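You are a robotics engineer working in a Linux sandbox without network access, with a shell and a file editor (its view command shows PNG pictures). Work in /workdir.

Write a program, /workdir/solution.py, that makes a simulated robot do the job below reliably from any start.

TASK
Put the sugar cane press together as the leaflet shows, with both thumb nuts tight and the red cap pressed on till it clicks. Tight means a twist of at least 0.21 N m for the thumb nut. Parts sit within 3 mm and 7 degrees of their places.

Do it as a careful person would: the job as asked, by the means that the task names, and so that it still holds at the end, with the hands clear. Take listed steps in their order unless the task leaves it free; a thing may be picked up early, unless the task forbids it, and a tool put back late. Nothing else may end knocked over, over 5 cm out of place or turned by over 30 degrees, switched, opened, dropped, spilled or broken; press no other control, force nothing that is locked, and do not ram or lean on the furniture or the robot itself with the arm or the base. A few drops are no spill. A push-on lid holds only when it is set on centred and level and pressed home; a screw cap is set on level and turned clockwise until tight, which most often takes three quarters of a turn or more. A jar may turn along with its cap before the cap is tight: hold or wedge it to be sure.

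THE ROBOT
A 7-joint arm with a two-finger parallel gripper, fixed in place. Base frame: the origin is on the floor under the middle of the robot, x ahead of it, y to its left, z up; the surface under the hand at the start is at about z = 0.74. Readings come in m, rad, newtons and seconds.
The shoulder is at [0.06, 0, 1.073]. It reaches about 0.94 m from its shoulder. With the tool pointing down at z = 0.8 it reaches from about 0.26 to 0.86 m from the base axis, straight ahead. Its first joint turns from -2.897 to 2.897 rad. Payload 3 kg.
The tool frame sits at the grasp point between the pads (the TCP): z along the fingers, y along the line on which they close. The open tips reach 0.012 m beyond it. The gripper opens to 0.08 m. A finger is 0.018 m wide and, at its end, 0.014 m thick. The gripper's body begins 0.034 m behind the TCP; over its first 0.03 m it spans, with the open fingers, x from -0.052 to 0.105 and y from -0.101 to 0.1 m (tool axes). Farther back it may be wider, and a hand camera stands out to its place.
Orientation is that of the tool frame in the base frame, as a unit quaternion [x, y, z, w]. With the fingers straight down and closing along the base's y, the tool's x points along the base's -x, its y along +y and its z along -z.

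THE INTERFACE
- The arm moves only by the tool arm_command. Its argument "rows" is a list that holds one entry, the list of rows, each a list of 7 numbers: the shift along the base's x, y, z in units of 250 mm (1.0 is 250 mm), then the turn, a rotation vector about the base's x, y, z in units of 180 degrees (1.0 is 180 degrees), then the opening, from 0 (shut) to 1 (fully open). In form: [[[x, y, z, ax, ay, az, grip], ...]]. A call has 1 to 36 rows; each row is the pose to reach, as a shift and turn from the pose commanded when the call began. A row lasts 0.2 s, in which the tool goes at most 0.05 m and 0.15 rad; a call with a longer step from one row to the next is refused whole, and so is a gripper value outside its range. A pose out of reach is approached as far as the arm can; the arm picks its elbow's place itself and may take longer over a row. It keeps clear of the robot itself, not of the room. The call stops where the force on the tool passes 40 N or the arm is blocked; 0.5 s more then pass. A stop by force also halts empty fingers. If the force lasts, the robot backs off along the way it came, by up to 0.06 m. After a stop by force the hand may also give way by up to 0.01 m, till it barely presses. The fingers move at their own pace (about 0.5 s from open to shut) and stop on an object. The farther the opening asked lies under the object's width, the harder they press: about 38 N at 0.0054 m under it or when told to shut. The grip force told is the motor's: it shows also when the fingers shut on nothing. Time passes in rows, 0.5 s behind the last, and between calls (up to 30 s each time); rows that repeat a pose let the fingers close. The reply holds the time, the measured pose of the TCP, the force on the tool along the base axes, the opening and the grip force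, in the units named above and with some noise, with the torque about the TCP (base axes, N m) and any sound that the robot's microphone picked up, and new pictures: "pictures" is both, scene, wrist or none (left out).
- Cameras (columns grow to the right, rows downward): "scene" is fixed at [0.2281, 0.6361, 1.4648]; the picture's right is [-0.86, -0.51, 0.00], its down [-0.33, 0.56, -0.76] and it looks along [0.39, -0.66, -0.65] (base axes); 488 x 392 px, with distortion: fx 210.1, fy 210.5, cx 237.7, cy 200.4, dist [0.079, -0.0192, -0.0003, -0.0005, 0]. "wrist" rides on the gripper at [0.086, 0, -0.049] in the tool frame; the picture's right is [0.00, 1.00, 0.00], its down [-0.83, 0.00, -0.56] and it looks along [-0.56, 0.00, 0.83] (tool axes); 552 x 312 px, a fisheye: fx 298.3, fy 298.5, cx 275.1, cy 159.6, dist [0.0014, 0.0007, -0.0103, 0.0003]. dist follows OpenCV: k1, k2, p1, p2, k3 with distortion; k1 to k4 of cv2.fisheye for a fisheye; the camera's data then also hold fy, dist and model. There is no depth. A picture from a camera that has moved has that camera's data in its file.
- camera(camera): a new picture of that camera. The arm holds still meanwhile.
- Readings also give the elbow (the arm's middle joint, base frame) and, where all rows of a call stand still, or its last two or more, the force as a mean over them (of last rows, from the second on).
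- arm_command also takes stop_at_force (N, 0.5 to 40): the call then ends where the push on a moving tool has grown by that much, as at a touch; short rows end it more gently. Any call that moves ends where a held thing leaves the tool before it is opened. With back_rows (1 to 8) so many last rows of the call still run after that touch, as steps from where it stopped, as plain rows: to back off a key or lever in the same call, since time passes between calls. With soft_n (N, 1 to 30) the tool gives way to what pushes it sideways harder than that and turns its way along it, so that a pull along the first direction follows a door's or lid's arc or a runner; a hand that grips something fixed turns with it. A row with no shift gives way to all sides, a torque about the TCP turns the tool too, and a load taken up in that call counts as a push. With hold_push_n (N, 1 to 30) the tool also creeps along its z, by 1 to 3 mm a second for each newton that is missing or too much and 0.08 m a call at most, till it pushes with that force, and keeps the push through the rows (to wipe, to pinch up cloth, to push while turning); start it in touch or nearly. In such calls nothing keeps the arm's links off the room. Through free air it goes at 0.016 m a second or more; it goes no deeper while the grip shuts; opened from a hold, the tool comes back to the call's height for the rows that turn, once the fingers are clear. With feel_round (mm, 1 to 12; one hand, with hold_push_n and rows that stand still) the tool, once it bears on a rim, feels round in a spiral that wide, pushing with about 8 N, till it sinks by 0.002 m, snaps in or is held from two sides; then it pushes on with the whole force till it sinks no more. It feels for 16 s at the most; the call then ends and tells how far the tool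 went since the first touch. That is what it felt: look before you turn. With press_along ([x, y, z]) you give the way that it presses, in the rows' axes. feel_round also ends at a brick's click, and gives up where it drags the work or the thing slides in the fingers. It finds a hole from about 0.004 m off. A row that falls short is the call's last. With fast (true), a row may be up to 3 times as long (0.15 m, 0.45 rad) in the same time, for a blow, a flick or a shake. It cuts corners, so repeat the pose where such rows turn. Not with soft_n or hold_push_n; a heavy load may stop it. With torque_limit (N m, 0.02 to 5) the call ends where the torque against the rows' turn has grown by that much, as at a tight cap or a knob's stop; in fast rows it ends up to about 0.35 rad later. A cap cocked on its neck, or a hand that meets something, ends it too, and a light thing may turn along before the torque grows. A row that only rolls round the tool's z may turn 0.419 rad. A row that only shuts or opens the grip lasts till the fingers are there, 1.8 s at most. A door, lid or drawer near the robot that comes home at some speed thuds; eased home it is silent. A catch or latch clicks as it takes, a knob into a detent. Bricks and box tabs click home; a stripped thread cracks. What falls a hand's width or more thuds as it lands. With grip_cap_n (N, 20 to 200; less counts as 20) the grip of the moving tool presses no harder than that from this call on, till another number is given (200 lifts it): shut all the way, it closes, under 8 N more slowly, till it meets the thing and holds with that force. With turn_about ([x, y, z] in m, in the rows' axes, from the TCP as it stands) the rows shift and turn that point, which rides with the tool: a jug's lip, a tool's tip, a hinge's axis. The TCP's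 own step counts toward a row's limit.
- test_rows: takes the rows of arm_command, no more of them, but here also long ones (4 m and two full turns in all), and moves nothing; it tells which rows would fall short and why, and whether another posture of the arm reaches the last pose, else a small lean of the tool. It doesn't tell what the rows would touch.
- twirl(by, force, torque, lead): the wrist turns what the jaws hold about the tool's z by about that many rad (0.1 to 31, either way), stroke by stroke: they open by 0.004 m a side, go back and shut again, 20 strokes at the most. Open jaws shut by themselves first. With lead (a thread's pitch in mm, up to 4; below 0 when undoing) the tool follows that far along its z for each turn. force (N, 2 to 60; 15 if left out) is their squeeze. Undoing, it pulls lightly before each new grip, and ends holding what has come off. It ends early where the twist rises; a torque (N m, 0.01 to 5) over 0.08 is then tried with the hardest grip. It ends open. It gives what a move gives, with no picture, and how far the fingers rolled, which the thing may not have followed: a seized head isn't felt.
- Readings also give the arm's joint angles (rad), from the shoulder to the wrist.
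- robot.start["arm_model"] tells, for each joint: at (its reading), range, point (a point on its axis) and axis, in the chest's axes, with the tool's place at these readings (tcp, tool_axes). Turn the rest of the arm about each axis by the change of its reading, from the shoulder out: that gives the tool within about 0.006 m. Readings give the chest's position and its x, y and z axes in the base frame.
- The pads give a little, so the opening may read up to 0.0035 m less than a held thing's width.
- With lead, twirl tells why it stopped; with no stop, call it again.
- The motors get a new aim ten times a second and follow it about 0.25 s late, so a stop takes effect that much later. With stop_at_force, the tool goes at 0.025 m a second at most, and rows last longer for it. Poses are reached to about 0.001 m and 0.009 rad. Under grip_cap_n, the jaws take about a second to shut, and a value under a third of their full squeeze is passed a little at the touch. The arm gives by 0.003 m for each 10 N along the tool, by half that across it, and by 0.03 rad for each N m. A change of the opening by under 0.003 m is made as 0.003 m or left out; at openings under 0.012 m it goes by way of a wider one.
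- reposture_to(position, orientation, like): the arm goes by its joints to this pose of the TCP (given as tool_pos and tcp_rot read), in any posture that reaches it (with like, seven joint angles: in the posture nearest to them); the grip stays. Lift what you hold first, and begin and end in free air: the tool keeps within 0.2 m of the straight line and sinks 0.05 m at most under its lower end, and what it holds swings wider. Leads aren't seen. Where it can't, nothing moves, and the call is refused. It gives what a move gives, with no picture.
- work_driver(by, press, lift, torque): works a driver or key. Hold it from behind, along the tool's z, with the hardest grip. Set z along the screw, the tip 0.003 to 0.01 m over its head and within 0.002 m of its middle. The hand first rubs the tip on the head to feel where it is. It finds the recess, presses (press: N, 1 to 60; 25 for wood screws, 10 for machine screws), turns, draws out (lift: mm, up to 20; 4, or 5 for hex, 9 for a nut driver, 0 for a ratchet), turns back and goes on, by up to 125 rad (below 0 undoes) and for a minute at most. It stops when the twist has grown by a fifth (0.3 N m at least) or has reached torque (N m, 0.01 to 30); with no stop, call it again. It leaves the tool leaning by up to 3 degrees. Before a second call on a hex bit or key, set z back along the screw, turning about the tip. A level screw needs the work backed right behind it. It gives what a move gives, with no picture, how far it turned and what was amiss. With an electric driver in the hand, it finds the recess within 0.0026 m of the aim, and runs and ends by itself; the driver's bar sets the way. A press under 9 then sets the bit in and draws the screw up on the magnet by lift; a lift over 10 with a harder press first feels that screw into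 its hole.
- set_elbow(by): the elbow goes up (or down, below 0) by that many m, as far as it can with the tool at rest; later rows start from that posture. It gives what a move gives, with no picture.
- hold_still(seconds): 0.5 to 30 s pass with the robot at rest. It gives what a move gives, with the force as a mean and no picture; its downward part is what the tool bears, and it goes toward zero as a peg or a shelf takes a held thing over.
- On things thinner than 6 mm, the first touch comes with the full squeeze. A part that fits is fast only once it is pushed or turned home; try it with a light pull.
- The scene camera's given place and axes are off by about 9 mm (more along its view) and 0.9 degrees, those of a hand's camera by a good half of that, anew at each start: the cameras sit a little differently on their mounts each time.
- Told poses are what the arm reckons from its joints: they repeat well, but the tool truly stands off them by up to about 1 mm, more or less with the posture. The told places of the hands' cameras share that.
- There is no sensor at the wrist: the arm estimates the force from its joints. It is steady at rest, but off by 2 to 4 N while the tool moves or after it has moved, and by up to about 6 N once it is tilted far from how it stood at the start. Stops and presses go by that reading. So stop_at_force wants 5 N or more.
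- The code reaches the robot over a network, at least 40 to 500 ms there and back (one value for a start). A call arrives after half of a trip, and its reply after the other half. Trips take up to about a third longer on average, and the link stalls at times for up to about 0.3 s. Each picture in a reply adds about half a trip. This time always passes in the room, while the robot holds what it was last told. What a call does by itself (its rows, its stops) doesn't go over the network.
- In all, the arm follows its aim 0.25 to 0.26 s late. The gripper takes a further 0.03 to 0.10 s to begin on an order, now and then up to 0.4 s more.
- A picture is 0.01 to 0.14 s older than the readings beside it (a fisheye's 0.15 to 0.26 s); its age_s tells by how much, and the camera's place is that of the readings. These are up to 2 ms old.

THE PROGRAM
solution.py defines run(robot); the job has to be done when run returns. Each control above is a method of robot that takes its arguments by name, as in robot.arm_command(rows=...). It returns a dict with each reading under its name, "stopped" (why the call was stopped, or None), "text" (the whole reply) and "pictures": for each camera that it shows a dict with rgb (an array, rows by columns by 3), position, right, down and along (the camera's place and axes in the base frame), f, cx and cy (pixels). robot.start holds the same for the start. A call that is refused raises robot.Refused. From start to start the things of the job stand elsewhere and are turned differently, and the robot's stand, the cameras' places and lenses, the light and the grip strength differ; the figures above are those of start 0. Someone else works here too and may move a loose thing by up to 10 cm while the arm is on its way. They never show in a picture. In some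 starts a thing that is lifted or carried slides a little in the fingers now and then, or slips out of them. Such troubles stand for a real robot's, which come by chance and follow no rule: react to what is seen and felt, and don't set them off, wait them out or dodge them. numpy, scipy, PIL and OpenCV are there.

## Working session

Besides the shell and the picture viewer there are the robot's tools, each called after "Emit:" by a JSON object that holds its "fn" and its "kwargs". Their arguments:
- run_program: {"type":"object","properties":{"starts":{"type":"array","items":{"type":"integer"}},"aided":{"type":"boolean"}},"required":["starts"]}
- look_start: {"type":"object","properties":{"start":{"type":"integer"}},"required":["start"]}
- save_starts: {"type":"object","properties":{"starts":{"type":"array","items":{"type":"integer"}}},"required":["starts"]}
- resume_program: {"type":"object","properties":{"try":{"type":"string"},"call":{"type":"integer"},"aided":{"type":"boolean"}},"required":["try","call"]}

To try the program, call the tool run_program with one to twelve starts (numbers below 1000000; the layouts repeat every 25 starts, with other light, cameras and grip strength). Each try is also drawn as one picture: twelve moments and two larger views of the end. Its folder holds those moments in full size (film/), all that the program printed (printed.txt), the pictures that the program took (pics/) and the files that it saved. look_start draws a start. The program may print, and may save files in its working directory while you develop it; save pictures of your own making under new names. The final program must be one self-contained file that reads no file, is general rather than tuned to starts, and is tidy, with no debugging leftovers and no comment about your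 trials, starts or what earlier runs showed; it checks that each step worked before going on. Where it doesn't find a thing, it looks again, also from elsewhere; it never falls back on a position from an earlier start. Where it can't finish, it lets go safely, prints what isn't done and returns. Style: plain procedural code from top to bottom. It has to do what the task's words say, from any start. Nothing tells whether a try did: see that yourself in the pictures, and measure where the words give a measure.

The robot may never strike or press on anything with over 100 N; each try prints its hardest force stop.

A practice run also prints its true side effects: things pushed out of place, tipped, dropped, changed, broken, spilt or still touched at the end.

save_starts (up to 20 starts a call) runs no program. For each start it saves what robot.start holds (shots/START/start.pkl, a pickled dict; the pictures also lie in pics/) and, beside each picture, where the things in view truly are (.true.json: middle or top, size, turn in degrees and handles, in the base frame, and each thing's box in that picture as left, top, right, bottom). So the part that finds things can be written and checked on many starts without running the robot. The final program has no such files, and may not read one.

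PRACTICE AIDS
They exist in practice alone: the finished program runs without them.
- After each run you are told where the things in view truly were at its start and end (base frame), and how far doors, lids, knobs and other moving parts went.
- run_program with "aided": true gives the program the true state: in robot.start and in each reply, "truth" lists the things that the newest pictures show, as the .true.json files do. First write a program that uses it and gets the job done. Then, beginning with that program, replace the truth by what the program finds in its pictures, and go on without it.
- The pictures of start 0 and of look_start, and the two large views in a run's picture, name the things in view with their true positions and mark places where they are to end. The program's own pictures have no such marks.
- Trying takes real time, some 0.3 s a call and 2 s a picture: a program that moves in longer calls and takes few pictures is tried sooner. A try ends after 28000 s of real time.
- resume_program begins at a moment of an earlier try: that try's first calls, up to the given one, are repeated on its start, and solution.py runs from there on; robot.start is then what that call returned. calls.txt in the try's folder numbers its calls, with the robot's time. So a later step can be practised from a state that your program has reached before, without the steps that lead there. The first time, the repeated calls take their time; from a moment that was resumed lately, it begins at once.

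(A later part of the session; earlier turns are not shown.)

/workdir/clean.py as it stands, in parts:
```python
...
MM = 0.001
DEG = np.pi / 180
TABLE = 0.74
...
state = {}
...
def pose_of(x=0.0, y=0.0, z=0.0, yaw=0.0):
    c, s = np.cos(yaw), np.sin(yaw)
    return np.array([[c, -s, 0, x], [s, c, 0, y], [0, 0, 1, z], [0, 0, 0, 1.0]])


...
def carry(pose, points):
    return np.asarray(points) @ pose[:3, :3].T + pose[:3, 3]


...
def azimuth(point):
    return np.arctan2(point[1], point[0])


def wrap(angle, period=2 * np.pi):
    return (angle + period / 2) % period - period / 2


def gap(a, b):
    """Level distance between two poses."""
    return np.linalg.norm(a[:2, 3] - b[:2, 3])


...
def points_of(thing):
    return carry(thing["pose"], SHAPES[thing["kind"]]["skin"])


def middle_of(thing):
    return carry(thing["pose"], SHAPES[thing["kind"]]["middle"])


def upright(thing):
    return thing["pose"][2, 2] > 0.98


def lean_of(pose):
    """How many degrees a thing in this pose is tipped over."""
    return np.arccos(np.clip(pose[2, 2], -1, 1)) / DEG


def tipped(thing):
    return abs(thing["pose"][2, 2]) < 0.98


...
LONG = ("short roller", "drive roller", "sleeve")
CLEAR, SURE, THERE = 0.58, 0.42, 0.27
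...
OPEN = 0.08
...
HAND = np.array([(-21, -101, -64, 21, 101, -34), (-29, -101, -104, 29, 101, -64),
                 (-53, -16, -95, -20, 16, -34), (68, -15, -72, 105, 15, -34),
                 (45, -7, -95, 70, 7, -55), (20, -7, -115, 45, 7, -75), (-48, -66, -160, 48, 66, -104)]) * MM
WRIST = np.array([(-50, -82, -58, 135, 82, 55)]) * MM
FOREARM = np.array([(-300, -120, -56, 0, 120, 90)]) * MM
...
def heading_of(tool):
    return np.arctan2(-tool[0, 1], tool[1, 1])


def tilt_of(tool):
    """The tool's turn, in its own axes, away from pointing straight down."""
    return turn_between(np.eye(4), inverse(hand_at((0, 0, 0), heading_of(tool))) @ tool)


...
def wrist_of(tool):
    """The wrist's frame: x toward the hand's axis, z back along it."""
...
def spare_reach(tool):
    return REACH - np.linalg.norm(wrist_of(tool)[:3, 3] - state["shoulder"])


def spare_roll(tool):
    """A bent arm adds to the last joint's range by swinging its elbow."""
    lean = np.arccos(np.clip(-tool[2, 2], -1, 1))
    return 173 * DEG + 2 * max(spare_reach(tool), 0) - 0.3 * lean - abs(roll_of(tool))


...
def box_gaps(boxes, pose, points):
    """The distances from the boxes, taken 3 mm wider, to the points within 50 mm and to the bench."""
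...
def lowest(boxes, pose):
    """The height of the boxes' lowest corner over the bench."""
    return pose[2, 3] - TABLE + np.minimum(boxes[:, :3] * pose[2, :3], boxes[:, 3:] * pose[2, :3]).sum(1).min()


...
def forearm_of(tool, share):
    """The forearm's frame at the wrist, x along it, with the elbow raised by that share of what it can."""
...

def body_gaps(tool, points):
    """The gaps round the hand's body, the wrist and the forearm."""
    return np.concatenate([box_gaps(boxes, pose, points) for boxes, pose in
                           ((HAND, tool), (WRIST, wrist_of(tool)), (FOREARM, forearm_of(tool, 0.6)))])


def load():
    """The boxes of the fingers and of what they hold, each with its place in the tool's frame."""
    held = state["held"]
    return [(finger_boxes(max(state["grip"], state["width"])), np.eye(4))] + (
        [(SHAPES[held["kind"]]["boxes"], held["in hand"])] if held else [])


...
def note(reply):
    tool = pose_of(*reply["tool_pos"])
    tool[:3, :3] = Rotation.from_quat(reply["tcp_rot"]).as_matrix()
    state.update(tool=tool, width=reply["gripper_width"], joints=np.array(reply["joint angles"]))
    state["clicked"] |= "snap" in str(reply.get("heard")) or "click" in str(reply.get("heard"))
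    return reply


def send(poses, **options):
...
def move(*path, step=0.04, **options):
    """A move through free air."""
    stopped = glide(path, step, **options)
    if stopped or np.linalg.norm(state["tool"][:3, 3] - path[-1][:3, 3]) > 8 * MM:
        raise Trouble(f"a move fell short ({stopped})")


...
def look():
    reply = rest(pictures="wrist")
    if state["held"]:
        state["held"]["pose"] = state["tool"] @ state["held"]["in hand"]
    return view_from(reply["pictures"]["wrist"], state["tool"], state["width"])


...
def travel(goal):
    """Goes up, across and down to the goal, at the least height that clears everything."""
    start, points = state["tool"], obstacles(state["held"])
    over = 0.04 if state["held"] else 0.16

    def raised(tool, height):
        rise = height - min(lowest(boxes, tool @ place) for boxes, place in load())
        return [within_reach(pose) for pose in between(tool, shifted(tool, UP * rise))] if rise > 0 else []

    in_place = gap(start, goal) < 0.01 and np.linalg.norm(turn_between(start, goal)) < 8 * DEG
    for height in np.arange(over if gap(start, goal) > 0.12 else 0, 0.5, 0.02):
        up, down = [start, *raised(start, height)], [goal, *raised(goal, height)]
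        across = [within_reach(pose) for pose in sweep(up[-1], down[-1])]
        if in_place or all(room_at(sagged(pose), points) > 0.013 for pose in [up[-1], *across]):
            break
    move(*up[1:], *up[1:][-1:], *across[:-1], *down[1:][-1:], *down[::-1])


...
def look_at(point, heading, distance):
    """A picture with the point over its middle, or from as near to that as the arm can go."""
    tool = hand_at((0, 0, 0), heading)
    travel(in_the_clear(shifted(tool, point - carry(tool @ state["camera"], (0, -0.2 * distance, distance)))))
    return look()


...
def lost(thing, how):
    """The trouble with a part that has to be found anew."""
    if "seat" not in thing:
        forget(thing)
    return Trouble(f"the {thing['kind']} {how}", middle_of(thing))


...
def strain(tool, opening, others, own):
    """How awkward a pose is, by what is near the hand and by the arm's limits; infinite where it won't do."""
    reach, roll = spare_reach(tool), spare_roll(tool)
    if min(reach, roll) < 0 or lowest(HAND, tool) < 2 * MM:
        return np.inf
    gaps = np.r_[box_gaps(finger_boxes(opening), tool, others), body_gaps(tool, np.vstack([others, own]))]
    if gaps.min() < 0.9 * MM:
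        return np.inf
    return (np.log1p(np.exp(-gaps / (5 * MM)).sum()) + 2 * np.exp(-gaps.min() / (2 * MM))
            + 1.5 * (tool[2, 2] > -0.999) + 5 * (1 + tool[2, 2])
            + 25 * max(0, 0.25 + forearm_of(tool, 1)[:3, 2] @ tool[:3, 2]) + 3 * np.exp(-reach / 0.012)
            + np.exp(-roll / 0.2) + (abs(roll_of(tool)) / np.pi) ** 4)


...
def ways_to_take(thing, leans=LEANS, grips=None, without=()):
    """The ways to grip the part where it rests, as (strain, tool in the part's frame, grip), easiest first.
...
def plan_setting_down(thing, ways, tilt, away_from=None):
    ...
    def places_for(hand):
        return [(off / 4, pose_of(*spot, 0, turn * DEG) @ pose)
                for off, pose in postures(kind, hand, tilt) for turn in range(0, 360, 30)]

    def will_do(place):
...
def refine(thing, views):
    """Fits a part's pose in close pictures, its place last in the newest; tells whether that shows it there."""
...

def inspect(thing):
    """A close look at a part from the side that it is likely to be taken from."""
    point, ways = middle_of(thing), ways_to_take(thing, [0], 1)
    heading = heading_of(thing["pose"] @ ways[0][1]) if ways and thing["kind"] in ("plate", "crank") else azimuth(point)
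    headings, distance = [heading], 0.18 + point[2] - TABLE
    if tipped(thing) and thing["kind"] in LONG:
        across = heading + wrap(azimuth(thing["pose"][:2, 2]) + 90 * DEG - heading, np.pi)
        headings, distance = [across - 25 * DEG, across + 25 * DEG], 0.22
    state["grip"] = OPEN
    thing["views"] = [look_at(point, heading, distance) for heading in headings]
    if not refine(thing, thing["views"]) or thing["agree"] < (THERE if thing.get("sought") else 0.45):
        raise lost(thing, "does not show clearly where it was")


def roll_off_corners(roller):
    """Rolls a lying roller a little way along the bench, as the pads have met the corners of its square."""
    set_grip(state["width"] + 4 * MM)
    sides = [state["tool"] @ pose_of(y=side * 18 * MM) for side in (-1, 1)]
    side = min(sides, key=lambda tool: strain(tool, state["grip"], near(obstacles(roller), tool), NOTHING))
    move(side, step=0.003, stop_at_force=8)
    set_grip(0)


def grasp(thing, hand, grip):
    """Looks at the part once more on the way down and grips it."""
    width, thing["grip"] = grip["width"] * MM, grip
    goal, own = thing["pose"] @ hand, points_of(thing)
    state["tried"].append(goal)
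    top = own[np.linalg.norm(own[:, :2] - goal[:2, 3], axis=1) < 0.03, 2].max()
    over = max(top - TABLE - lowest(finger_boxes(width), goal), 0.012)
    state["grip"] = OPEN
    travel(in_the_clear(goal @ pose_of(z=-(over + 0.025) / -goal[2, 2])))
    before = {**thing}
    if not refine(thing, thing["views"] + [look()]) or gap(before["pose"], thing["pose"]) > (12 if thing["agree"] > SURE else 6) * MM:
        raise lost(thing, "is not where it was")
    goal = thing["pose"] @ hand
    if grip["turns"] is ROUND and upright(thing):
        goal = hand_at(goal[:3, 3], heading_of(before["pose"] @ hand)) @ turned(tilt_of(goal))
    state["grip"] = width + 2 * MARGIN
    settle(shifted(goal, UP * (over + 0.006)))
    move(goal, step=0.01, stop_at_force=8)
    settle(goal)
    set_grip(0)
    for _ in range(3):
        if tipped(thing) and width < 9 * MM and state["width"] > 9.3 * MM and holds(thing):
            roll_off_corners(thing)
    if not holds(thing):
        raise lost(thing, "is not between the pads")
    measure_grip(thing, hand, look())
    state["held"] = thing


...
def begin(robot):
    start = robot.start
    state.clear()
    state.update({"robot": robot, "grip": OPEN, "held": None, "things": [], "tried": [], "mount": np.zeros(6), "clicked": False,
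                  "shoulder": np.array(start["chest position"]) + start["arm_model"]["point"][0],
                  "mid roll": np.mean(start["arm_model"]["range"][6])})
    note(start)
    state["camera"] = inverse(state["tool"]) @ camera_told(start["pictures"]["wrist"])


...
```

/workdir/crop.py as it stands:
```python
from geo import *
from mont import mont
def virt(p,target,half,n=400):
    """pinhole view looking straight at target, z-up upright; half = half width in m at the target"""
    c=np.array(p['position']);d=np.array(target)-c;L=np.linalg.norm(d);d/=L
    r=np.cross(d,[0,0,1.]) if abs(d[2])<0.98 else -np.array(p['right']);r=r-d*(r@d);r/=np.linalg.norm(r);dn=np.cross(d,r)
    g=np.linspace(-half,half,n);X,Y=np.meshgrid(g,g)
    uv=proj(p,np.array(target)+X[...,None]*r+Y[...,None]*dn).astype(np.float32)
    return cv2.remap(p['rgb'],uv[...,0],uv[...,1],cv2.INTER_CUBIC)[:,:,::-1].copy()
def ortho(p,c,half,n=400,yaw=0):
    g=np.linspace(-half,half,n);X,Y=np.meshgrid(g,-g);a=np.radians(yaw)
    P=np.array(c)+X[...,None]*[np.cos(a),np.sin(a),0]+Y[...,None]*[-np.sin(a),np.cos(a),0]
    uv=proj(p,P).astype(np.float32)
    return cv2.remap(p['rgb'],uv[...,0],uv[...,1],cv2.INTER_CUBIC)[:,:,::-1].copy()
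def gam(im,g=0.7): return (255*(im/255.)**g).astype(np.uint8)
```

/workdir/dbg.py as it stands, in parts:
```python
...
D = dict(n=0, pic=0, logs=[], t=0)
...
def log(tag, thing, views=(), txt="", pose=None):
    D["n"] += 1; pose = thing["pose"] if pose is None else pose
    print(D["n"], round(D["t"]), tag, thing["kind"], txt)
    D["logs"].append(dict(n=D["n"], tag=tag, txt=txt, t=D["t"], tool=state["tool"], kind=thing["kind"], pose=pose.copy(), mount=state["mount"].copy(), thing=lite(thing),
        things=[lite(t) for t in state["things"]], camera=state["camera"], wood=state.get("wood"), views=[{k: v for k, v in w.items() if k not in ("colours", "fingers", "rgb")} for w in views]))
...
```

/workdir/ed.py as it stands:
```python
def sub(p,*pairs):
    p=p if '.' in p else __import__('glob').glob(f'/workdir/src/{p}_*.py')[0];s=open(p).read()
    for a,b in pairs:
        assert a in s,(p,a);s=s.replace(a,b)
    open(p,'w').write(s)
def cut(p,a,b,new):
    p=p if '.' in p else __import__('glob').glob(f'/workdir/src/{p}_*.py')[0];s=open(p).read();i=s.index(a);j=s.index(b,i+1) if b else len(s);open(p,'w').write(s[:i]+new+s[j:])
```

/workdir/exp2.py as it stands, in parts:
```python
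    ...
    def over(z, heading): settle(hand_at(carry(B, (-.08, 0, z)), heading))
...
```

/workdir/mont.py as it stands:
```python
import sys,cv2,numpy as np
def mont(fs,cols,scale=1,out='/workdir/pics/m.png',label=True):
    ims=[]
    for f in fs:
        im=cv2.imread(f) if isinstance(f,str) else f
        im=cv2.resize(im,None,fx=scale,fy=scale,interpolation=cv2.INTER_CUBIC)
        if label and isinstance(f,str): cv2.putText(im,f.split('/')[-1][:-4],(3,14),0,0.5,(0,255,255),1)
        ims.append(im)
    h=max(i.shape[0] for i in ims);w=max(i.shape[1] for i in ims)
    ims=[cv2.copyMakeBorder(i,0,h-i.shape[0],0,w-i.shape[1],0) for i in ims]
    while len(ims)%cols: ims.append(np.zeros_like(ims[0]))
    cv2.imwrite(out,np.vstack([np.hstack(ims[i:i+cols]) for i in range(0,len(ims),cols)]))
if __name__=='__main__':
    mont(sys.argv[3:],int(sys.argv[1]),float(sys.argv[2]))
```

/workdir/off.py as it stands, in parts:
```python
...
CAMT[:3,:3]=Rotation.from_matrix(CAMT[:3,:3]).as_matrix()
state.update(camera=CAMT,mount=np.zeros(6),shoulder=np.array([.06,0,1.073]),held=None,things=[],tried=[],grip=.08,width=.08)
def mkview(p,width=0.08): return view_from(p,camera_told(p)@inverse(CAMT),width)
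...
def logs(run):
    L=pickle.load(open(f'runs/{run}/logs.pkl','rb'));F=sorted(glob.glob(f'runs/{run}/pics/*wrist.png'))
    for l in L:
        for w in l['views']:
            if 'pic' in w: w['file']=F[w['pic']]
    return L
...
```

View /workdir/runs/040_start133/film.png

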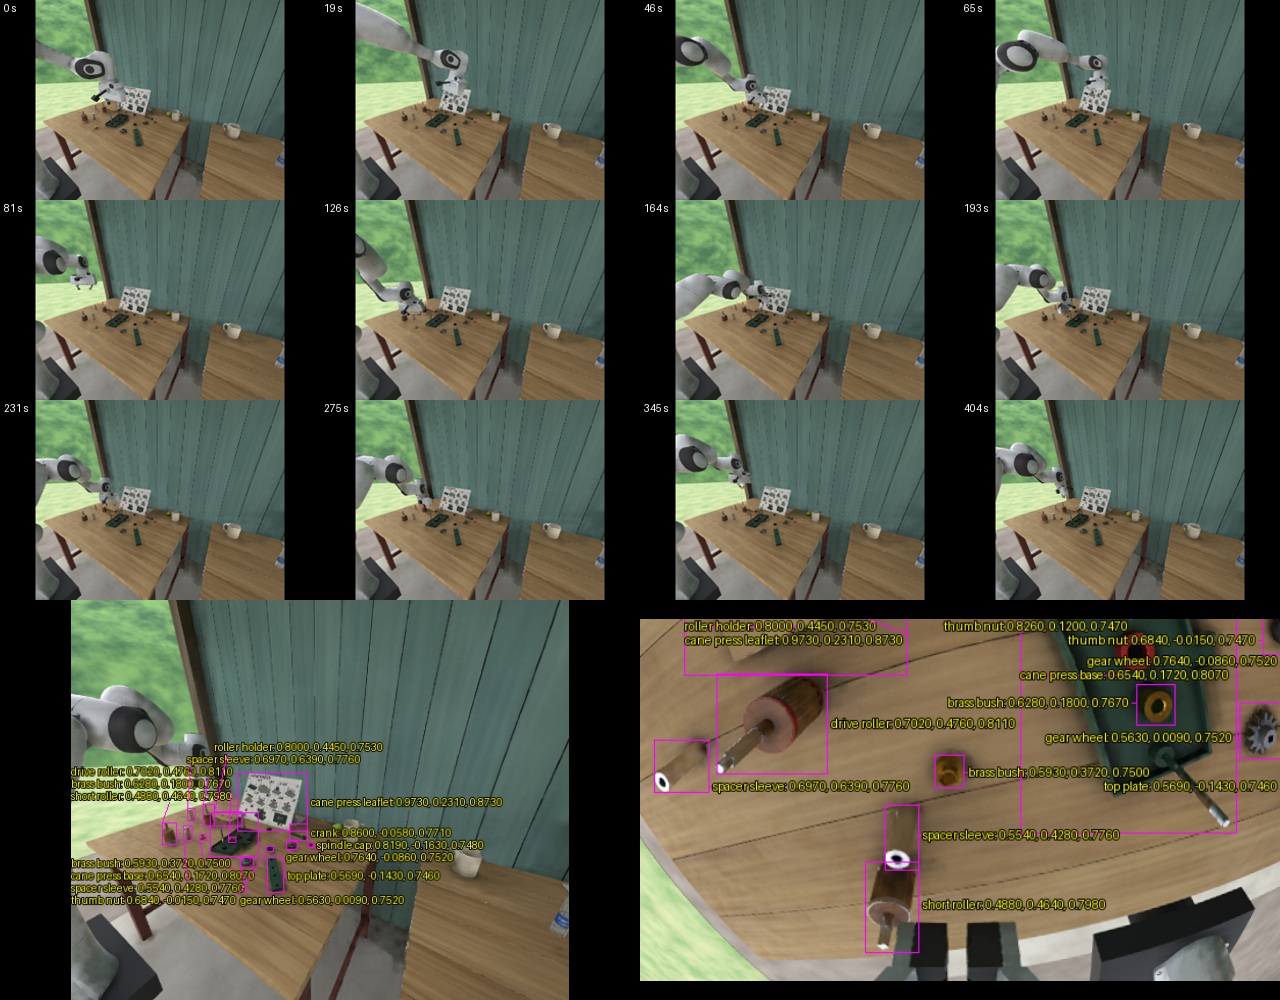

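```bash
cd /workdir && ls runs/040_start133/film/ && sed -n '95,130p' runs/040_start133/calls.txt | cut -c1-220; python3 - <<'E'
import pickle,numpy as np
s=pickle.load(open('shots/8/start.pkl','rb'))
np.set_printoptions(suppress=True,precision=3)
for k,v in s['arm_model'].items(): print(k,np.array(v))
print(s['elbow'],s['joint angles'])
E
```

```text
00_0s.png
01_19s.png
02_46s.png
03_65s.png
04_81s.png
05_126s.png
06_164s.png
07_193s.png
08_231s.png
09_275s.png
10_345s.png
11_404s.png
95 199.1 s arm_command
96 200.1 s arm_command
97 202.6 s arm_command
98 203.6 s arm_command
99 205.7 s arm_command
100 210.9 s arm_command
101 212.4 s arm_command
102 213.4 s arm_command
103 217.1 s arm_command
104 218.0 s arm_command
105 221.7 s arm_command
106 222.7 s arm_command
107 231.4 s arm_command
108 232.3 s arm_command
109 238.5 s arm_command
110 240.8 s arm_command
111 241.8 s arm_command
112 243.6 s arm_command
113 244.7 s arm_command
114 246.2 s arm_command
115 247.1 s arm_command
116 248.3 s arm_command
117 249.4 s arm_command
118 250.4 s arm_command
119 255.7 s arm_command
120 258.1 s arm_command
121 263.2 s arm_command
122 266.4 s arm_command
123 269.1 s reposture_to
124 275.1 s arm_command
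125 280.6 s arm_command
126 282.9 s arm_command
127 288.1 s arm_command
128 291.3 s arm_command
129 294.2 s reposture_to
130 300.0 s arm_command
at [-0.354 -0.593 -0.017  2.612 -0.011  1.123 -0.364]
range [[-2.862  2.862]
 [-1.728  1.728]
 [-2.862  2.862]
 [ 0.105  3.037]
 [-2.862  2.862]
 [-0.576  3.124]
 [-3.648  2.077]]
point [[ 0.06   0.     0.   ]
 [ 0.06   0.     0.   ]
 [-0.106  0.061  0.262]
 [-0.042  0.036  0.308]
 [ 0.314 -0.101  0.216]
 [ 0.314 -0.101  0.216]
 [ 0.397 -0.132  0.109]]
axis [[ 0.     0.     1.   ]
 [ 0.347  0.938  0.   ]
 [-0.524  0.194  0.829]
 [ 0.36   0.933  0.01 ]
 [ 0.842 -0.321 -0.433]
 [ 0.356  0.935 -0.001]
 [-0.001 -0.    -1.   ]]
slides [False False False False False False False]
tcp [ 0.397 -0.132  0.009]
tool_axes [[-1.    -0.001  0.001]
 [-0.001  1.    -0.   ]
 [-0.001 -0.    -1.   ]]
[-0.0419, 0.0359, 1.381] [-0.354, -0.593, -0.017, 2.613, -0.012, 1.122, -0.365]
```

```bash
cd /workdir && grep -v '^$' runs/040_start126/printed.txt | awk '$1>=70 && $1<=84 || /stop 697/ || /Setback/' | cut -c1-220; grep -n "stop 697" -B6 -A12 runs/040_start126/printed.txt | cut -c1-200
```

```text
70 438 check plate driv 0.71 shor 0.86 plat 0.76 slee - slee - bush - bush -
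71 442 located nut 0.61/0.61 d [ 0.  -0.3] 0
72 450 located nut 0.53/0.73 d [-0.9 -0.2] 0
73 456 gripped nut w 29.5 lean -0 0.77 F 28 at [-0.3  0.2 13.9]
74 464 held nut 0.75 d [ 0.1  0.  -0.1] rot [-0.   0.2 -0. ]  
75 464 base base 0.80 d [0.3 0.2] 0.04
76 468 down nut True from [-79.7  -0.1 139.3] to [-80.4   0.  121.4] lean -0
77 680 base base 0.90 d [-0.3 -0.2] 0.07
78 680 check nut driv - shor 0.71 plat 0.77 slee - slee - bush - bush - nut 0.57
79 685 located nut 0.49/0.49 d [2.  0.9] 0 up -1.0
80 694 located nut 0.63/0.72 d [-1.3 -0.4] 0
  * stop 697 stopped in row 6: the force on the tool passed its limit at 40 N (the readings are from af [752.5 211.8  48. ]
Setback: a move fell short (stopped in row 6: the force on the tool passed its limit at 40 N (the readings are from after the stop); the commanded pose is now the measured one)
81 718 stock base cpu 0 missing [] 
82 723 located nut 0.56/0.55 d [-0.   0.2] 0
83 729 located nut 0.60/0.69 d [-0.7  0.2] 0
84 737 gripped nut w 29.0 lean 0 0.75 F 27 at [ 0.2  0.1 13.3]
86-  * stop 675 the twist at the wrist rose to the torque asked for [531.3 409.1 133.7]
87-  twirl 0.384
88-77 680 base base 0.90 d [-0.3 -0.2] 0.07
89-78 680 check nut driv - shor 0.71 plat 0.77 slee - slee - bush - bush - nut 0.57
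90-79 685 located nut 0.49/0.49 d [2.  0.9] 0 up -1.0
91-80 694 located nut 0.63/0.72 d [-1.3 -0.4] 0
92:  * stop 697 stopped in row 6: the force on the tool passed its limit at 40 N (the readings are from af [752.5 211.8  48. ]
93-  * joints [ 0.6  0.9 -0.3  1.7  2.5  0.4 -2.4]
94-Setback: a move fell short (stopped in row 6: the force on the tool passed its limit at 40 N (the readings are from after the stop); the commanded pose is now the measured one)
95-81 718 stock base cpu 0 missing [] 
96-82 723 located nut 0.56/0.55 d [-0.   0.2] 0
97-83 729 located nut 0.60/0.69 d [-0.7  0.2] 0
98-84 737 gripped nut w 29.0 lean 0 0.75 F 27 at [ 0.2  0.1 13.3]
99-85 743 held nut 0.83 d [ 0.1  0.  -0.1] rot [-0.  -0.1 -0. ]  
100-86 743 base base 0.61 d [ 0.3 -0.6] 0.10
101-87 746 down nut True from [ 79.8   0.2 138.4] to [ 79.8  -0.4 121.1] lean 0
102-  twirl 9.006
103-  twirl 9.006
104-  twirl 9.006
```

```bash
cd /workdir && cat > fk.py <<'E'
import pickle,numpy as np
from scipy.spatial.transform import Rotation as R
np.set_printoptions(suppress=True,precision=3)
M=pickle.load(open('/workdir/shots/8/start.pkl','rb'))['arm_model']
at=np.array(M['at']);P=np.array(M['point'])+(0,0,1.073);A=np.array(M['axis']);A/=np.linalg.norm(A,axis=1)[:,None]
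T0=np.eye(4);T0[:3,:3]=np.array(M['tool_axes']).T;T0[:3,3]=np.array(M['tcp'])+(0,0,1.073)
def fk(q):
    T=np.eye(4);pts=[];ax=[]
    for i in range(7):
        pts.append(T[:3,:3]@P[i]+T[:3,3]);ax.append(T[:3,:3]@A[i])
        S=np.eye(4);S[:3,:3]=R.from_rotvec(A[i]*(q[i]-at[i])).as_matrix();S[:3,3]=P[i]-S[:3,:3]@P[i];T=T@S
    return np.array(pts),np.array(ax),T@T0
if __name__=='__main__':
  for q in ([-0.3,0.9,0.8,1.9,-2.5,0.4,-1.2],[-0.4,1.,0.9,1.9,-2.5,0.5,-1.3]):
    p,a,T=fk(q);print(p-(0,0,.74));print(T-np.outer([0,0,.74,0],[0,0,0,1]))
E
python3 fk.py; python3 - <<'E'
import cv2
a=cv2.imread('/workdir/runs/040_start133/film/09_275s.png');print(a.shape)
cv2.imwrite('/workdir/pics/m.png',cv2.resize(a[100:330,:300],None,fx=4,fy=4,interpolation=cv2.INTER_CUBIC))
E
```

```text
[[ 0.06   0.     0.333]
 [ 0.06   0.     0.333]
 [ 0.296 -0.073  0.529]
 [ 0.348 -0.027  0.484]
 [ 0.558  0.201  0.243]
 [ 0.558  0.201  0.243]
 [ 0.57   0.301  0.148]]
[[ 0.581  0.479  0.658  0.636]
 [ 0.319 -0.878  0.357  0.337]
 [ 0.748  0.003 -0.663  0.082]
 [ 0.     0.     0.     1.   ]]
[[ 0.06   0.     0.333]
 [ 0.06   0.     0.333]
 [ 0.305 -0.104  0.504]
 [ 0.356 -0.055  0.461]
 [ 0.56   0.191  0.232]
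 [ 0.56   0.191  0.232]
 [ 0.583  0.295  0.144]]
[[ 0.577  0.436  0.691  0.652]
 [ 0.289 -0.9    0.326  0.328]
 [ 0.764  0.012 -0.645  0.079]
 [ 0.     0.     0.     1.   ]]
(400, 640, 3)
```

View /workdir/pics/m.png

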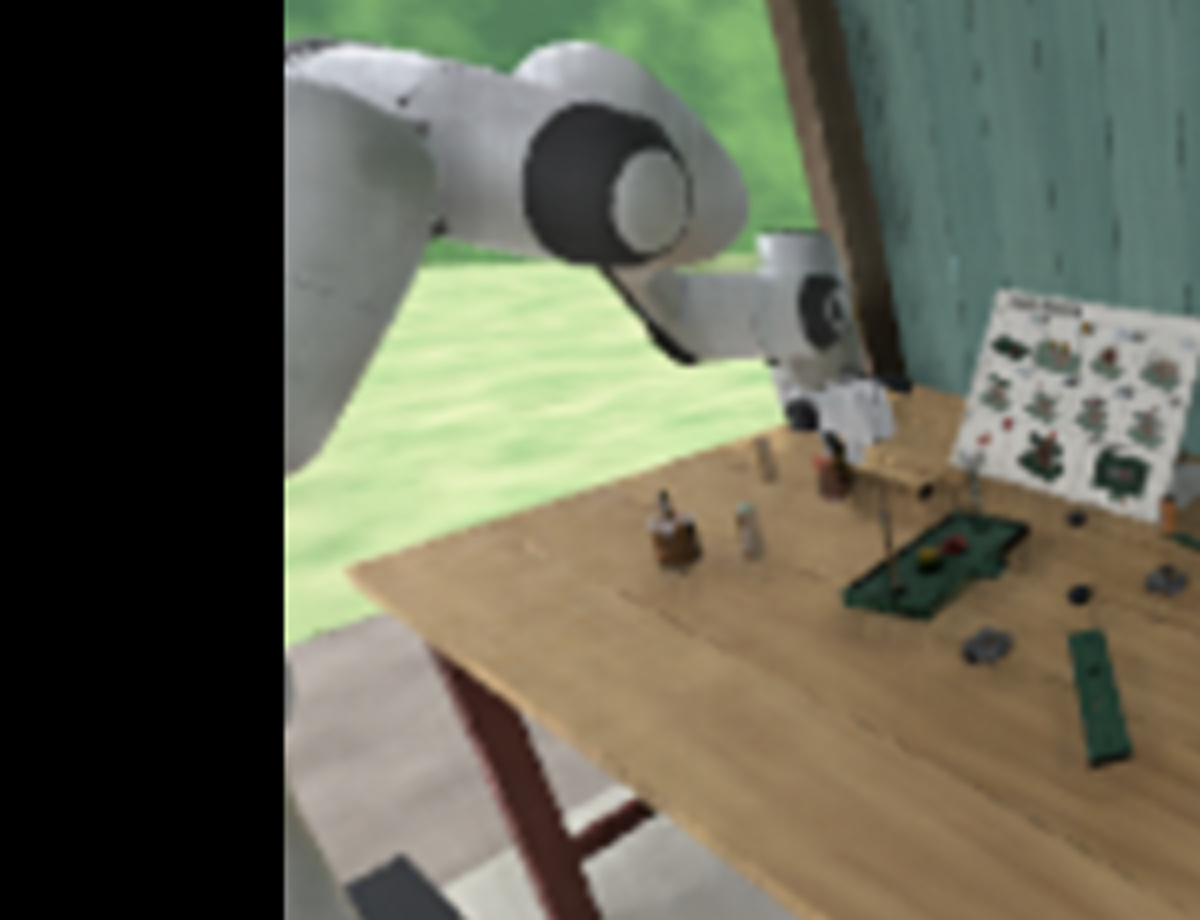

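```bash
cd /workdir && cat > t31.py <<'E'
from off import *
import os,re
runs=[r for r in sorted(os.listdir('runs')) if r[:3]>='026' and os.path.exists(f'runs/{r}/logs.pkl')]
rows=[]
for run in runs:
    L=pickle.load(open(f'runs/{run}/logs.pkl','rb'))
    J=[(int(m.group(1)),m.group(2)) for m in re.finditer(r'(?m)^\d+ (\d+) [^\n]*\n(?:  \*[^\n]*\n)*?  \* joints (\[[^\]]*\])',open(f'runs/{run}/printed.txt').read())]
    for l in L:
        if l['tag'] in('gripped','set down','down'):
            T=l['tool'];s_=forearm_of(T,1)[:3,2]@T[:3,2]
            if s_>-0.45: rows.append((round(s_,2),run,l['n'],l['tag'],l['kind'],round(tilt_of(T)[1]/DEG),round(np.hypot(*T[:2,3]),2),[j for t,j in J if -14<t-l['t']<3]))
print(len(runs))
for r in sorted(rows)[::-1][:60]: print(*r)
E
python3 t31.py
```

```text
67
0.22 036_start20 4 gripped crank 40 0.72 []
0.15 027_start11 68 gripped sleeve 35 0.65 []
0.06 035_start18 9 gripped crank 45 0.71 []
-0.16 033_start115 52 gripped plate 0 0.39 []
-0.2 027_start11 85 gripped sleeve 35 0.76 []
-0.24 040_start127 62 gripped nut 0 0.42 []
-0.25 039_start24 31 gripped drive roller 35 0.72 []
-0.25 033_start102 62 gripped nut 0 0.42 []
-0.26 033_start111 20 gripped bush -15 0.57 ['[ 0.8  0.5  0.2  2.3 -1.4  1.  -0.5]']
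-0.27 039_start24 12 gripped drive roller 35 0.71 []
-0.27 034_start21 100 gripped plate 0 0.45 []
-0.27 033_start111 22 set down bush 50 0.54 []
-0.27 028_start16 47 gripped gear 0 0.43 []
-0.27 028_start16 42 gripped gear 0 0.43 []
-0.28 039_start24 20 gripped drive roller 35 0.72 []
-0.28 038_start121 52 gripped plate 0 0.45 []
-0.28 033_start116 79 gripped gear 0 0.43 []
-0.29 039_start24 28 gripped drive roller 35 0.73 []
-0.29 038_start118 8 gripped bush -10 0.58 []
-0.29 034_start21 86 gripped plate 0 0.45 []
-0.29 034_start21 76 gripped plate 0 0.45 []
-0.3 038_start121 119 gripped cap -20 0.65 []
-0.31 038_start119 31 down drive roller -15 0.5 []
-0.32 040_start131 133 gripped cap 0 0.47 []
-0.32 039_start24 9 gripped drive roller 35 0.72 []
-0.32 033_start110 110 set down crank -27 0.71 []
-0.33 040_start130 55 set down sleeve -40 0.76 []
-0.33 039_start24 15 gripped drive roller 35 0.74 []
-0.33 038_start120 4 gripped bush 0 0.47 []
-0.33 038_start118 71 gripped nut 0 0.48 []
-0.33 033_start106 115 gripped cap 0 0.47 []
-0.33 033_start105 55 set down sleeve -40 0.76 []
-0.33 033_start105 9 gripped bush 0 0.47 []
-0.34 040_start130 138 gripped crank 0 0.46 []
-0.34 038_start112 77 gripped nut 0 0.48 []
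-0.34 034_start18 44 gripped plate 0 0.48 ['[ 1.8 -0.6 -2.4  2.5 -1.2  0.4  0.3]']
-0.34 034_start18 40 gripped plate 0 0.48 ['[ 2.  -0.5 -2.6  2.5 -1.   0.3  0.2]']
-0.34 034_start18 36 gripped plate 0 0.48 []
-0.34 033_start113 62 gripped nut 0 0.49 []
-0.35 040_start131 100 gripped gear 0 0.47 []
-0.35 040_start130 9 gripped bush 0 0.47 []
-0.35 038_start120 66 gripped nut 0 0.49 []
-0.35 033_start116 88 gripped gear 0 0.45 []
-0.35 033_start106 90 gripped gear 0 0.47 []
-0.35 033_start105 134 gripped crank 0 0.47 []
-0.35 028_start14 56 gripped gear 0 0.48 []
-0.35 027_start9 4 gripped bush 0 0.48 []
-0.35 027_start5 9 gripped bush 0 0.47 []
-0.35 026_start54 94 gripped plate 0 0.49 []
-0.35 026_start50 83 gripped nut 0 0.49 []
-0.36 040_start149 54 down drive roller -55 0.7 []
-0.36 040_start135 108 set down crank -25 0.71 []
-0.36 040_start134 4 gripped bush 0 0.48 []
-0.36 040_start125 87 gripped nut 0 0.49 []
-0.36 038_start118 61 gripped plate 0 0.49 []
-0.36 038_start103 79 gripped gear 0 0.48 []
-0.36 033_start109 4 gripped bush 0 0.48 []
-0.36 026_start54 116 gripped plate 0 0.49 []
-0.36 026_start54 105 gripped plate 0 0.49 []
-0.36 026_start54 83 gripped plate 0 0.49 []
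```

```bash
cd /workdir && python3 - <<'E'
from fk import *
p,a,T=fk([-0.3,0.9,0.8,1.9,-2.5,0.4,-1.2]);print(a[4],a[5],p[4]-(0,0,.74))
from off import *
L=logs('040_start133');B=L[-1]['things'][0]['pose']
for x in(-.08,.08):
    s_=carry(B,(x,0,.134));d=s_-p[4];print(s_,'along forearm',d@a[4],'along j6',d@a[5],'third',d@np.cross(a[4],a[5]))
E
cat > t32.py <<'E'
from off import *
import os,re
runs=[r for r in sorted(os.listdir('runs')) if r[:3]>='026' and os.path.exists(f'runs/{r}/logs.pkl')]
rows=[];BUL=np.array([(-55,0,-52,50,130,52)])*MM
for run in runs:
    L=pickle.load(open(f'runs/{run}/logs.pkl','rb'))
    for l in L:
        if l['tag'] in('gripped','set down','down'):
            T=l['tool'];pts=np.vstack([points_of(t) for t in l['things']]);g=box_gaps(BUL,wrist_of(T),pts)
            if g.min()<.03: rows.append((round(g.min()*1000),round(g[-1]*1000),run,l['n'],l['tag'],l['kind'],round(tilt_of(T)[1]/DEG),round(np.hypot(*T[:2,3]),2)))
for r in sorted(rows)[:25]: print(*r)
E
python3 t32.py
```

```text
[ 0.35   0.602 -0.717] [-0.369 -0.615 -0.697] [0.558 0.201 0.243]
[0.57 0.17 0.87] along forearm 0.06281926975224986 along j6 0.09147262778301751 third -0.030184675251726224
[0.73 0.2  0.87] along forearm 0.1386489337314699 along j6 0.012330928794872952 third -0.1467429550547384
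0 100 038_start121 119 gripped cap -20 0.65
0 169 038_start112 130 gripped cap 0 0.6
5 161 033_start108 86 gripped nut -5 0.87
5 169 033_start102 96 gripped crank 0 0.78
6 168 038_start123 67 gripped nut 0 0.51
6 168 038_start123 119 gripped cap 0 0.57
6 169 040_start127 100 gripped crank 0 0.78
8 168 038_start120 109 gripped crank 0 0.8
8 169 038_start123 124 gripped cap 0 0.57
10 174 038_start112 72 gripped nut 0 0.77
11 168 033_start115 113 gripped cap 0 0.7
14 89 026_start64 15 gripped bush 30 0.93
14 109 037_start21 4 gripped crank -25 0.77
15 120 039_start24 12 gripped drive roller 35 0.71
15 169 038_start118 113 gripped cap 0 0.82
16 172 033_start113 115 gripped cap -15 0.64
16 179 033_start115 92 gripped gear 0 0.77
16 180 033_start109 101 gripped gear 0 0.77
16 180 040_start125 127 gripped gear 0 0.76
17 18 036_start20 4 gripped crank 40 0.72
17 168 033_start113 120 gripped cap 0 0.69
17 181 038_start121 79 gripped gear 0 0.8
17 181 040_start134 97 gripped gear 0 0.77
18 117 039_start24 31 gripped drive roller 35 0.72
20 168 026_start53 96 gripped crank 0 0.76
```

```bash
cd /workdir && grep -h "\* stop" runs/*/printed.txt | grep -v "twist at the wrist" | sed -E 's/.*stop [0-9]+ //; s/row [0-9]+/row N/; s/\[.*//; s/;.*//' | cut -c1-90 | sort | uniq -c | sort -rn | head -20; grep -l "blocked" runs/*/printed.txt; grep -h "leant" runs/*/printed.txt | sed -E 's/[0-9]+//g' | sort | uniq -c; grep -l leant runs/*/printed.txt
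```

```text
     31 stopped in row N: the held thing left the tool
     14 stopped in row N: it sank and bears again, or is held from two sides
      6 stopped in row N: the arm was blocked (forearm on something outside)
      4   * stops so far 1, the hardest at 47 N
      2 stopped in row N: the force on the tool passed its limit at 40 N (the readings are from af
runs/040_start133/printed.txt
      6   *  the forearm leant on something, up to  N 
runs/040_start133/printed.txt
```

```bash
cd /workdir && cat filt.txt; for r in 125 131; do grep -v '^$' runs/040_start$r/printed.txt | grep -E -A14 "left the tool|Setback" | grep -v -E "twirl|base base|check" | cut -c1-190 | head -70; echo ======; done
```

```text
twirl|base base 0.[5-9]|located [a-z ]* 0.[5-9]./0.[5-9]|twist at the|check|gripped.* 0.[5-9]. F|down.*lean -?[01]$|held [a-z ]*0.[5-9].*\]  $|square|heard snap|together|END|real|stock base cpu [0-9]* missing \[\] leaflet
  * stop 278 stopped in row 5: the held thing left the tool; the commanded pose is now the measured one [477.  573.4 165. ]
Setback: a move fell short (stopped in row 5: the held thing left the tool; the commanded pose is now the measured one)
  forget short roller [530.9 542.5  22.2] up -0.00 yaw -4 w 0.0
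26 300 stock base cpu 4 missing [] short roller 0.65 [448.2 559.2  22.2] up 0.00 yaw -175
27 314 located short roller 0.63/0.66 d [0.  0.3] 0 up 0.0
28 322 located short roller 0.62/0.57 d [-0.3  0.3] 0 up 0.0
29 334 gripped short roller w 8.0 lean 45 0.61 F 27 at [77.2  0.7 79.6]
  * 336 heard thud
  * stop 336 stopped in row 6: the held thing left the tool; the commanded pose is now the measured one [386.  571.5 165.1]
Setback: a move fell short (stopped in row 6: the held thing left the tool; the commanded pose is now the measured one)
  forget short roller [447.9 559.4  22.2] up 0.00 yaw -156 w 0.0
30 359 stock base cpu 3 missing [] short roller 0.70 [416.2 570.2  22.2] up 0.00 yaw 167
31 373 located short roller 0.72/0.72 d [0.3 0.9] 0 up 0.0
32 380 located short roller 0.54/0.19 d [-1.2  0.2] -0 up 0.0
  forget short roller [416.4 570.7  22.2] up 0.00 yaw 168 w 80.0
Setback: the short roller is not where it was
33 406 stock base cpu 3 missing [] short roller 0.72 [360.9 585.3  22.2] up 0.00 yaw 166
34 419 located short roller 0.61/0.66 d [ 0.1 -0.1] -0 up 0.0
35 426 located short roller 0.63/0.69 d [-0.5  0.5] 0 up 0.0
36 436 gripped short roller w 8.0 lean 45 0.59 F 27 at [76.6 -0.  80.3]
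37 448 held short roller 0.72 d [ 0.1  0.  -0.5] rot [-0.  -1.6 -0. ] SLID 
39 452 down short roller True from [-24.4  -0.1  43.3] to [-24.7   0.6  22.8] lean -43
42 466 located drive roller 0.69/0.69 d [1.  0.9] 7
43 475 located drive roller 0.66/0.70 d [-1.3 -0.2] -1
44 486 gripped drive roller w 8.0 lean -0 0.75 F 26 at [ -0.1   0.7 113.9]
45 494 held drive roller 0.71 d [ 0.2  0.  -0. ] rot [ 0.  -0.4  0. ]  
--
  * stop 524 stopped in row 4: the held thing left the tool; the commanded pose is now the measured one [514.3 196.7 193.6]
Setback: a move fell short (stopped in row 4: the held thing left the tool; the commanded pose is now the measured one)
  forget sleeve [514.6 196.6  36. ] up 1.00 yaw 0 w 0.0
53 543 stock base cpu 1 missing [] sleeve 0.64 [492.4 247.3  11. ] up 0.00 yaw 110
54 556 located sleeve 0.80/0.78 d [ 0.2 -0.3] 0 up 0.0
55 565 located sleeve 0.72/0.71 d [1.7 0.1] 0 up -0.0
  * joints [ 0.7  0.6 -0.4  2.2  1.3  1.   0.4]
56 573 gripped sleeve w 21.0 lean 40 0.80 F 27 at [45.4 -0.  45.2]
57 589 held sleeve 0.84 d [-0.1  0.   0.1] rot [ 0.   0.1 -0. ]  
58 597 set down sleeve [491.5 201.4  36. ] up 1.00 yaw -0 tilt 0 lean -50
59 606 located sleeve 0.78/0.77 d [0.5 0.6] -0
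60 610 located sleeve 0.82/0.88 d [-0.4  0.2] -0
61 618 gripped sleeve w 21.2 lean 1 0.79 F 27 at [-1.2  0.6 73.1]
62 622 held sleeve 0.85 d [-0.  0.  0.] rot [-0.   0.2 -0. ]  
64 630 down sleeve True from [-79.8  -0.2 138.3] to [-80.8   0.5  30. ] lean 0
--
  * stop 1309 stopped in row 9: the held thing left the tool; the commanded pose is now the measured one [ 723.2 -130.2  184.9]
Setback: a move fell short (stopped in row 9: the held thing left the tool; the commanded pose is now the measured one)
  forget gear [ 766.5 -229.2    8. ] up 1.00 yaw -7 w 0.0
119 1330 stock base cpu 1 missing [] gear 0.84 [ 744.8 -166.1    8. ] up 1.00 yaw -4
120 1341 square drive roller -31.2
121 1346 square drive roller -0.9
122 1346 located drive roller 0.64/0.64 d [-0.3  1.5] -10
123 1359 gripped drive roller w 8.0 lean 0 0.42 F 27 at [ -0.4  -0.3 114. ]
124 1373 square drive roller -1.9
125 1377 located gear 0.85/0.84 d [ 0.2 -0.6] -0
126 1386 located gear 0.73/0.83 d [-0.8  0.2] 0
127 1392 gripped gear w 23.6 lean 0 0.77 F 27 at [-0.2  0.2 25.5]
128 1398 held gear 0.73 d [-0.2  0.   0.1] rot [0.  0.5 0. ]  
130 1404 down gear True from [ 24.1   0.2 169.1] to [ 23.8   0.6 115.8] lean 0
--
  * stop 1471 stopped in row 11: the held thing left the tool; the commanded pose is now the measured on [ 649.4 -157.6  160.5]
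Setback: a move fell short (stopped in row 11: the held thing left the tool; the commanded pose is now the measured one)
  forget crank [ 570.7 -278.3   22. ] up 1.00 yaw 130 w 0.0
142 1495 stock base cpu 1 missing [] crank 0.83 [ 660.5 -213.    22. ] up 1.00 yaw 159
143 1500 located crank 0.82/0.82 d [-0.6 -0.1] -0
144 1503 located crank 0.80/0.68 d [-0.3  0.5] 0
145 1514 gripped crank w 23.2 lean 0 0.73 F 27 at [-0.  -0.1 13.9]
146 1519 held crank 0.78 d [-0.3  0.1  0.2] rot [ 0.  -0.2  0.7]  
148 1522 down crank True from [ 24.   -0.1 169.1] to [ 23.2   0.7 140.2] lean 0
151 1538 located cap 0.84/0.84 d [ 0.5 -0.3] 0
152 1542 located cap 0.74/0.64 d [0.  0.5] 0
153 1549 gripped cap w 21.2 lean 0 0.62 F 27 at [-0.1  0.  13.5]
======
  * stop 394 stopped in row 4: the held thing left the tool; the commanded pose is now the measured one [ 689.5 -331.5  151.8]
Setback: a move fell short (stopped in row 4: the held thing left the tool; the commanded pose is now the measured one)
  forget nut [ 689.5 -332.     8.8] up 1.00 yaw 0 w 0.0
68 412 stock base cpu 0 missing [] nut 0.80 [ 677.  -276.     6.2] up -1.00 yaw 180
69 419 located nut 0.73/0.72 d [ 0.2 -0.2] 0 up -1.0
70 430 located nut 0.71/0.63 d [0.1 0.1] 0 up -1.0
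71 439 gripped nut w 28.8 lean 45 0.65 F 22 at [-0.2  0.   2.9]
72 448 held nut 0.69 d [ 0.9  0.  -0.3] rot [-0.   0.8  0. ]  
73 454 set down nut [ 675.4 -282.1   14.3] up -0.00 yaw -60 tilt 110 lean -25
74 457 located nut 0.20/0.22 d [ 1.3 -0.9] 16 up -0.0
  forget nut [ 675.4 -282.1   14.3] up -0.00 yaw -60 w 79.9
Setback: the nut does not show clearly where it was
76 474 stock base cpu 0 missing [] nut 0.75 [ 656.5 -294.5    8.8] up 1.00 yaw 0
77 481 located nut 0.63/0.62 d [ 0.6 -0.3] 0
78 484 located nut 0.33/0.03 d [0.2 0.3] 0
  forget nut [ 657.2 -294.8    8.8] up 1.00 yaw 0 w 79.9
Setback: the nut is not where it was
80 504 stock base cpu 0 missing [] nut 0.75 [ 564.7 -258.7    8.8] up 1.00 yaw 0
81 511 located nut 0.55/0.55 d [ 0.3 -0.1] 0
82 514 located nut 0.62/0.66 d [0.2 0.6] 0
83 523 gripped nut w 28.6 lean -0 0.68 F 22 at [ 0.1 -0.1 14.5]
84 529 held nut 0.82 d [-0.4  0.1  0.2] rot [-0.  -0.5  0. ]  
86 532 down nut True from [-79.6   0.2 138.8] to [-79.9   0.1 121.1] lean -0
  * stop 710 the twist at the wrist rose to the torque asked for [651.6 157.5 134.8]
======
```

```bash
cd /workdir && cat > e2.py <<'E'
from ed import *
sub('e',('WRIST = np.array([(-50, -82, -58, 135, 82, 55)]) * MM','WRIST = np.array([(-50, -82, -58, 135, 82, 55), (-50, 0, -45, 40, 120, 45)]) * MM'),
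('''def body_gaps(tool, points):''','''def wrist_bend(tool):
    """The sine of the angle by which the hand points down from the forearm; under 0 the wrist may flip over."""
    return -forearm_of(tool, 1)[:3, 2] @ tool[:3, 2]


def body_gaps(tool, points):'''),
('''    state["clicked"] |= "snap" in str(reply.get("heard")) or "click" in str(reply.get("heard"))
''','''    state["clicked"] |= "snap" in str(reply.get("heard")) or "click" in str(reply.get("heard"))
    if "blocked" in str(reply.get("stopped")):
        state["blocked"].append(wrist_of(tool))
'''),
('''    move(*up[1:], *up[1:][-1:], *across[:-1], *down[1:][-1:], *down[::-1])
''','''    way_over, way_down = [*up[1:], *up[1:][-1:], *across[:-1], *down[1:][-1:]], down[::-1]
    if lean_of(goal) > 150:
        move(*way_over, *way_down)
    else:
        move(*way_over, way_down[0])
        move(*way_down, step=0.012)
'''))
sub('g',('''    reach, roll = spare_reach(tool), spare_roll(tool)
    if min(reach, roll) < 0 or lowest(HAND, tool) < 2 * MM:
        return np.inf
''','''    reach, roll = spare_reach(tool), spare_roll(tool)
    if min(reach, roll) < 0 or lowest(HAND, tool) < 2 * MM or wrist_bend(tool) < -0.24:
        return np.inf
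    if any(gap(wrist_of(tool), wrist) < 0.07 for wrist in state["blocked"]):
        return np.inf
'''),
('25 * max(0, 0.25 + forearm_of(tool, 1)[:3, 2] @ tool[:3, 2])','25 * max(0, 0.25 - wrist_bend(tool))'),
('''        return [(off / 4, pose_of(*spot, 0, turn * DEG) @ pose)
                for off, pose in postures(kind, hand, tilt) for turn in range(0, 360, 30)]
''','''        places = [(off / 4, pose_of(*spot, 0, turn * DEG) @ pose)
                  for off, pose in postures(kind, hand, tilt) for turn in range(0, 360, 30)]
        return [(extra, place) for extra, place in places if wrist_bend(place @ hand) > 0.2]
'''),
('''    if not refine(thing, thing["views"] + [look()]) or gap(before["pose"], thing["pose"]) > (12 if thing["agree"] > SURE else 6) * MM:
        raise lost(thing, "is not where it was")
''','''    if (not refine(thing, thing["views"] + [look()]) or before["pose"][:3, 2] @ thing["pose"][:3, 2] < 0.97
            or gap(before["pose"], thing["pose"]) > (12 if thing["agree"] > SURE else 6) * MM):
        raise lost(thing, "is not where it was")
'''))
cut('g','def inspect(thing):','def roll_off_corners','''def inspect(thing):
    """A close look at a part from the side that it is likely to be taken from; two, unless it stands upright."""
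    point, ways = middle_of(thing), ways_to_take(thing, [0], 1)
    heading = heading_of(thing["pose"] @ ways[0][1]) if ways and thing["kind"] in ("plate", "crank") else azimuth(point)
    distance = 0.18 + point[2] - TABLE
    if tipped(thing) and thing["kind"] in LONG:
        heading += wrap(azimuth(thing["pose"][:2, 2]) + 90 * DEG - heading, np.pi) + 25 * DEG
        distance = 0.22
    state["grip"] = OPEN
    thing["views"] = [look_at(point, heading, distance)]
    first = {**thing}
    if upright(thing) and refine(first, thing["views"]) and upright(first):
        thing.update(first)
    else:
        thing["views"].append(look_at(point, heading - 50 * DEG, distance))
        thing["agree"] *= refine(thing, thing["views"])
    if thing["agree"] < (THERE if thing.get("sought") else 0.45):
        raise lost(thing, "does not show clearly where it was")


''')
sub('h',('''    state.update({"robot": robot, "grip": OPEN, "held": None, "things": [], "tried": [], "mount": np.zeros(6), "clicked": False,
                  "shoulder"''','''    state.update({"robot": robot, "grip": OPEN, "held": None, "clicked": False, "mount": np.zeros(6),
                  "things": [], "tried": [], "blocked": [],
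                  "shoulder"'''))
sub('off.py',('tried=[],','tried=[],blocked=[],'))
sub('dbg.py',('dict(n=D["n"], tag=tag,','dict(n=D["n"], joints=state["joints"], tag=tag,'))
E
python3 e2.py && cat src/[a-z]_*.py > clean.py && cat t16.py
```

```text
# planner check for fallen parts in true scenes
from off import *
S=pickle.load(open('scenes.pkl','rb'))
def one(a):
    st,num,tilt,seed=a
    T=[dict(t) for t in S[st][:-1]];state.update(things=T,base=T[0],bench=S[st][-1]);b=T[0]['pose'];out=[];t0=time.time();rng=np.random.default_rng(seed)
    ln=lambda P:round(tilt_of(P)[1]/DEG)
    for n,(kind,x,z,turn,entry) in enumerate(STEPS):
        thing=min([t for t in T if t['kind']==kind and 'seat' not in t],key=lambda t:np.hypot(*t['pose'][:2,3]));seat=pose_of(x*MM,0,z*MM,turn*DEG)
        if n==num: break
        if kind=='nut': seat[2,3]=.114
        thing['seat']=seat;thing['pose']=b@seat
    c=middle_of(thing)[:2]
    for _ in range(100):
        thing['pose']=resting(kind,tilt,pose_of(*(c+rng.normal(0,.035,2)),TABLE,rng.uniform(0,6.28)))
        if not any(inside(o,points_of(thing),-1*MM).any() or inside(thing,points_of(o),-1*MM).any() for o in T if o is not thing): break
    r=np.hypot(*thing['pose'][:2,3])
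    def g(o,hand,grip): o['_h']=hand;o['_l']=ln(o['pose']@hand);o['_w']=grip['width']
    def sd(o,place): o['pose']=at_rest(o['kind'],place);out.append(f"{'' if o is thing else '['+o['kind']+']'}w{o['_w']} {o['_l']}>{ln(place@o['_h'])} {lean_of(place):.0f}")
    s.grasp=g;s.set_down=sd;s.inspect=lambda t:None;thing['agree']=1
    try: fetch(thing,seat);res='ok'
    except Trouble as e: res=f'FAIL at {np.round(middle_of(thing)[:2],3)} ways {len(ways_to_take(thing))}'
    return f"L{st%25} {kind} {tilt} s{seed} r{r:.2f} {time.time()-t0:.0f}s {res}: "+"; ".join(out)
if __name__=='__main__':
    from multiprocessing import Pool
    cv2.setNumThreads(1)
    cases=eval(sys.argv[1]);K=list(S)
    A=[(K[(i*7+j*3)%len(K)],n,t,i*100+j) for j,(n,t) in enumerate(cases) for i in range(int(sys.argv[2]))]
    for r in Pool(2).imap(one,A): print(r,flush=True)
```

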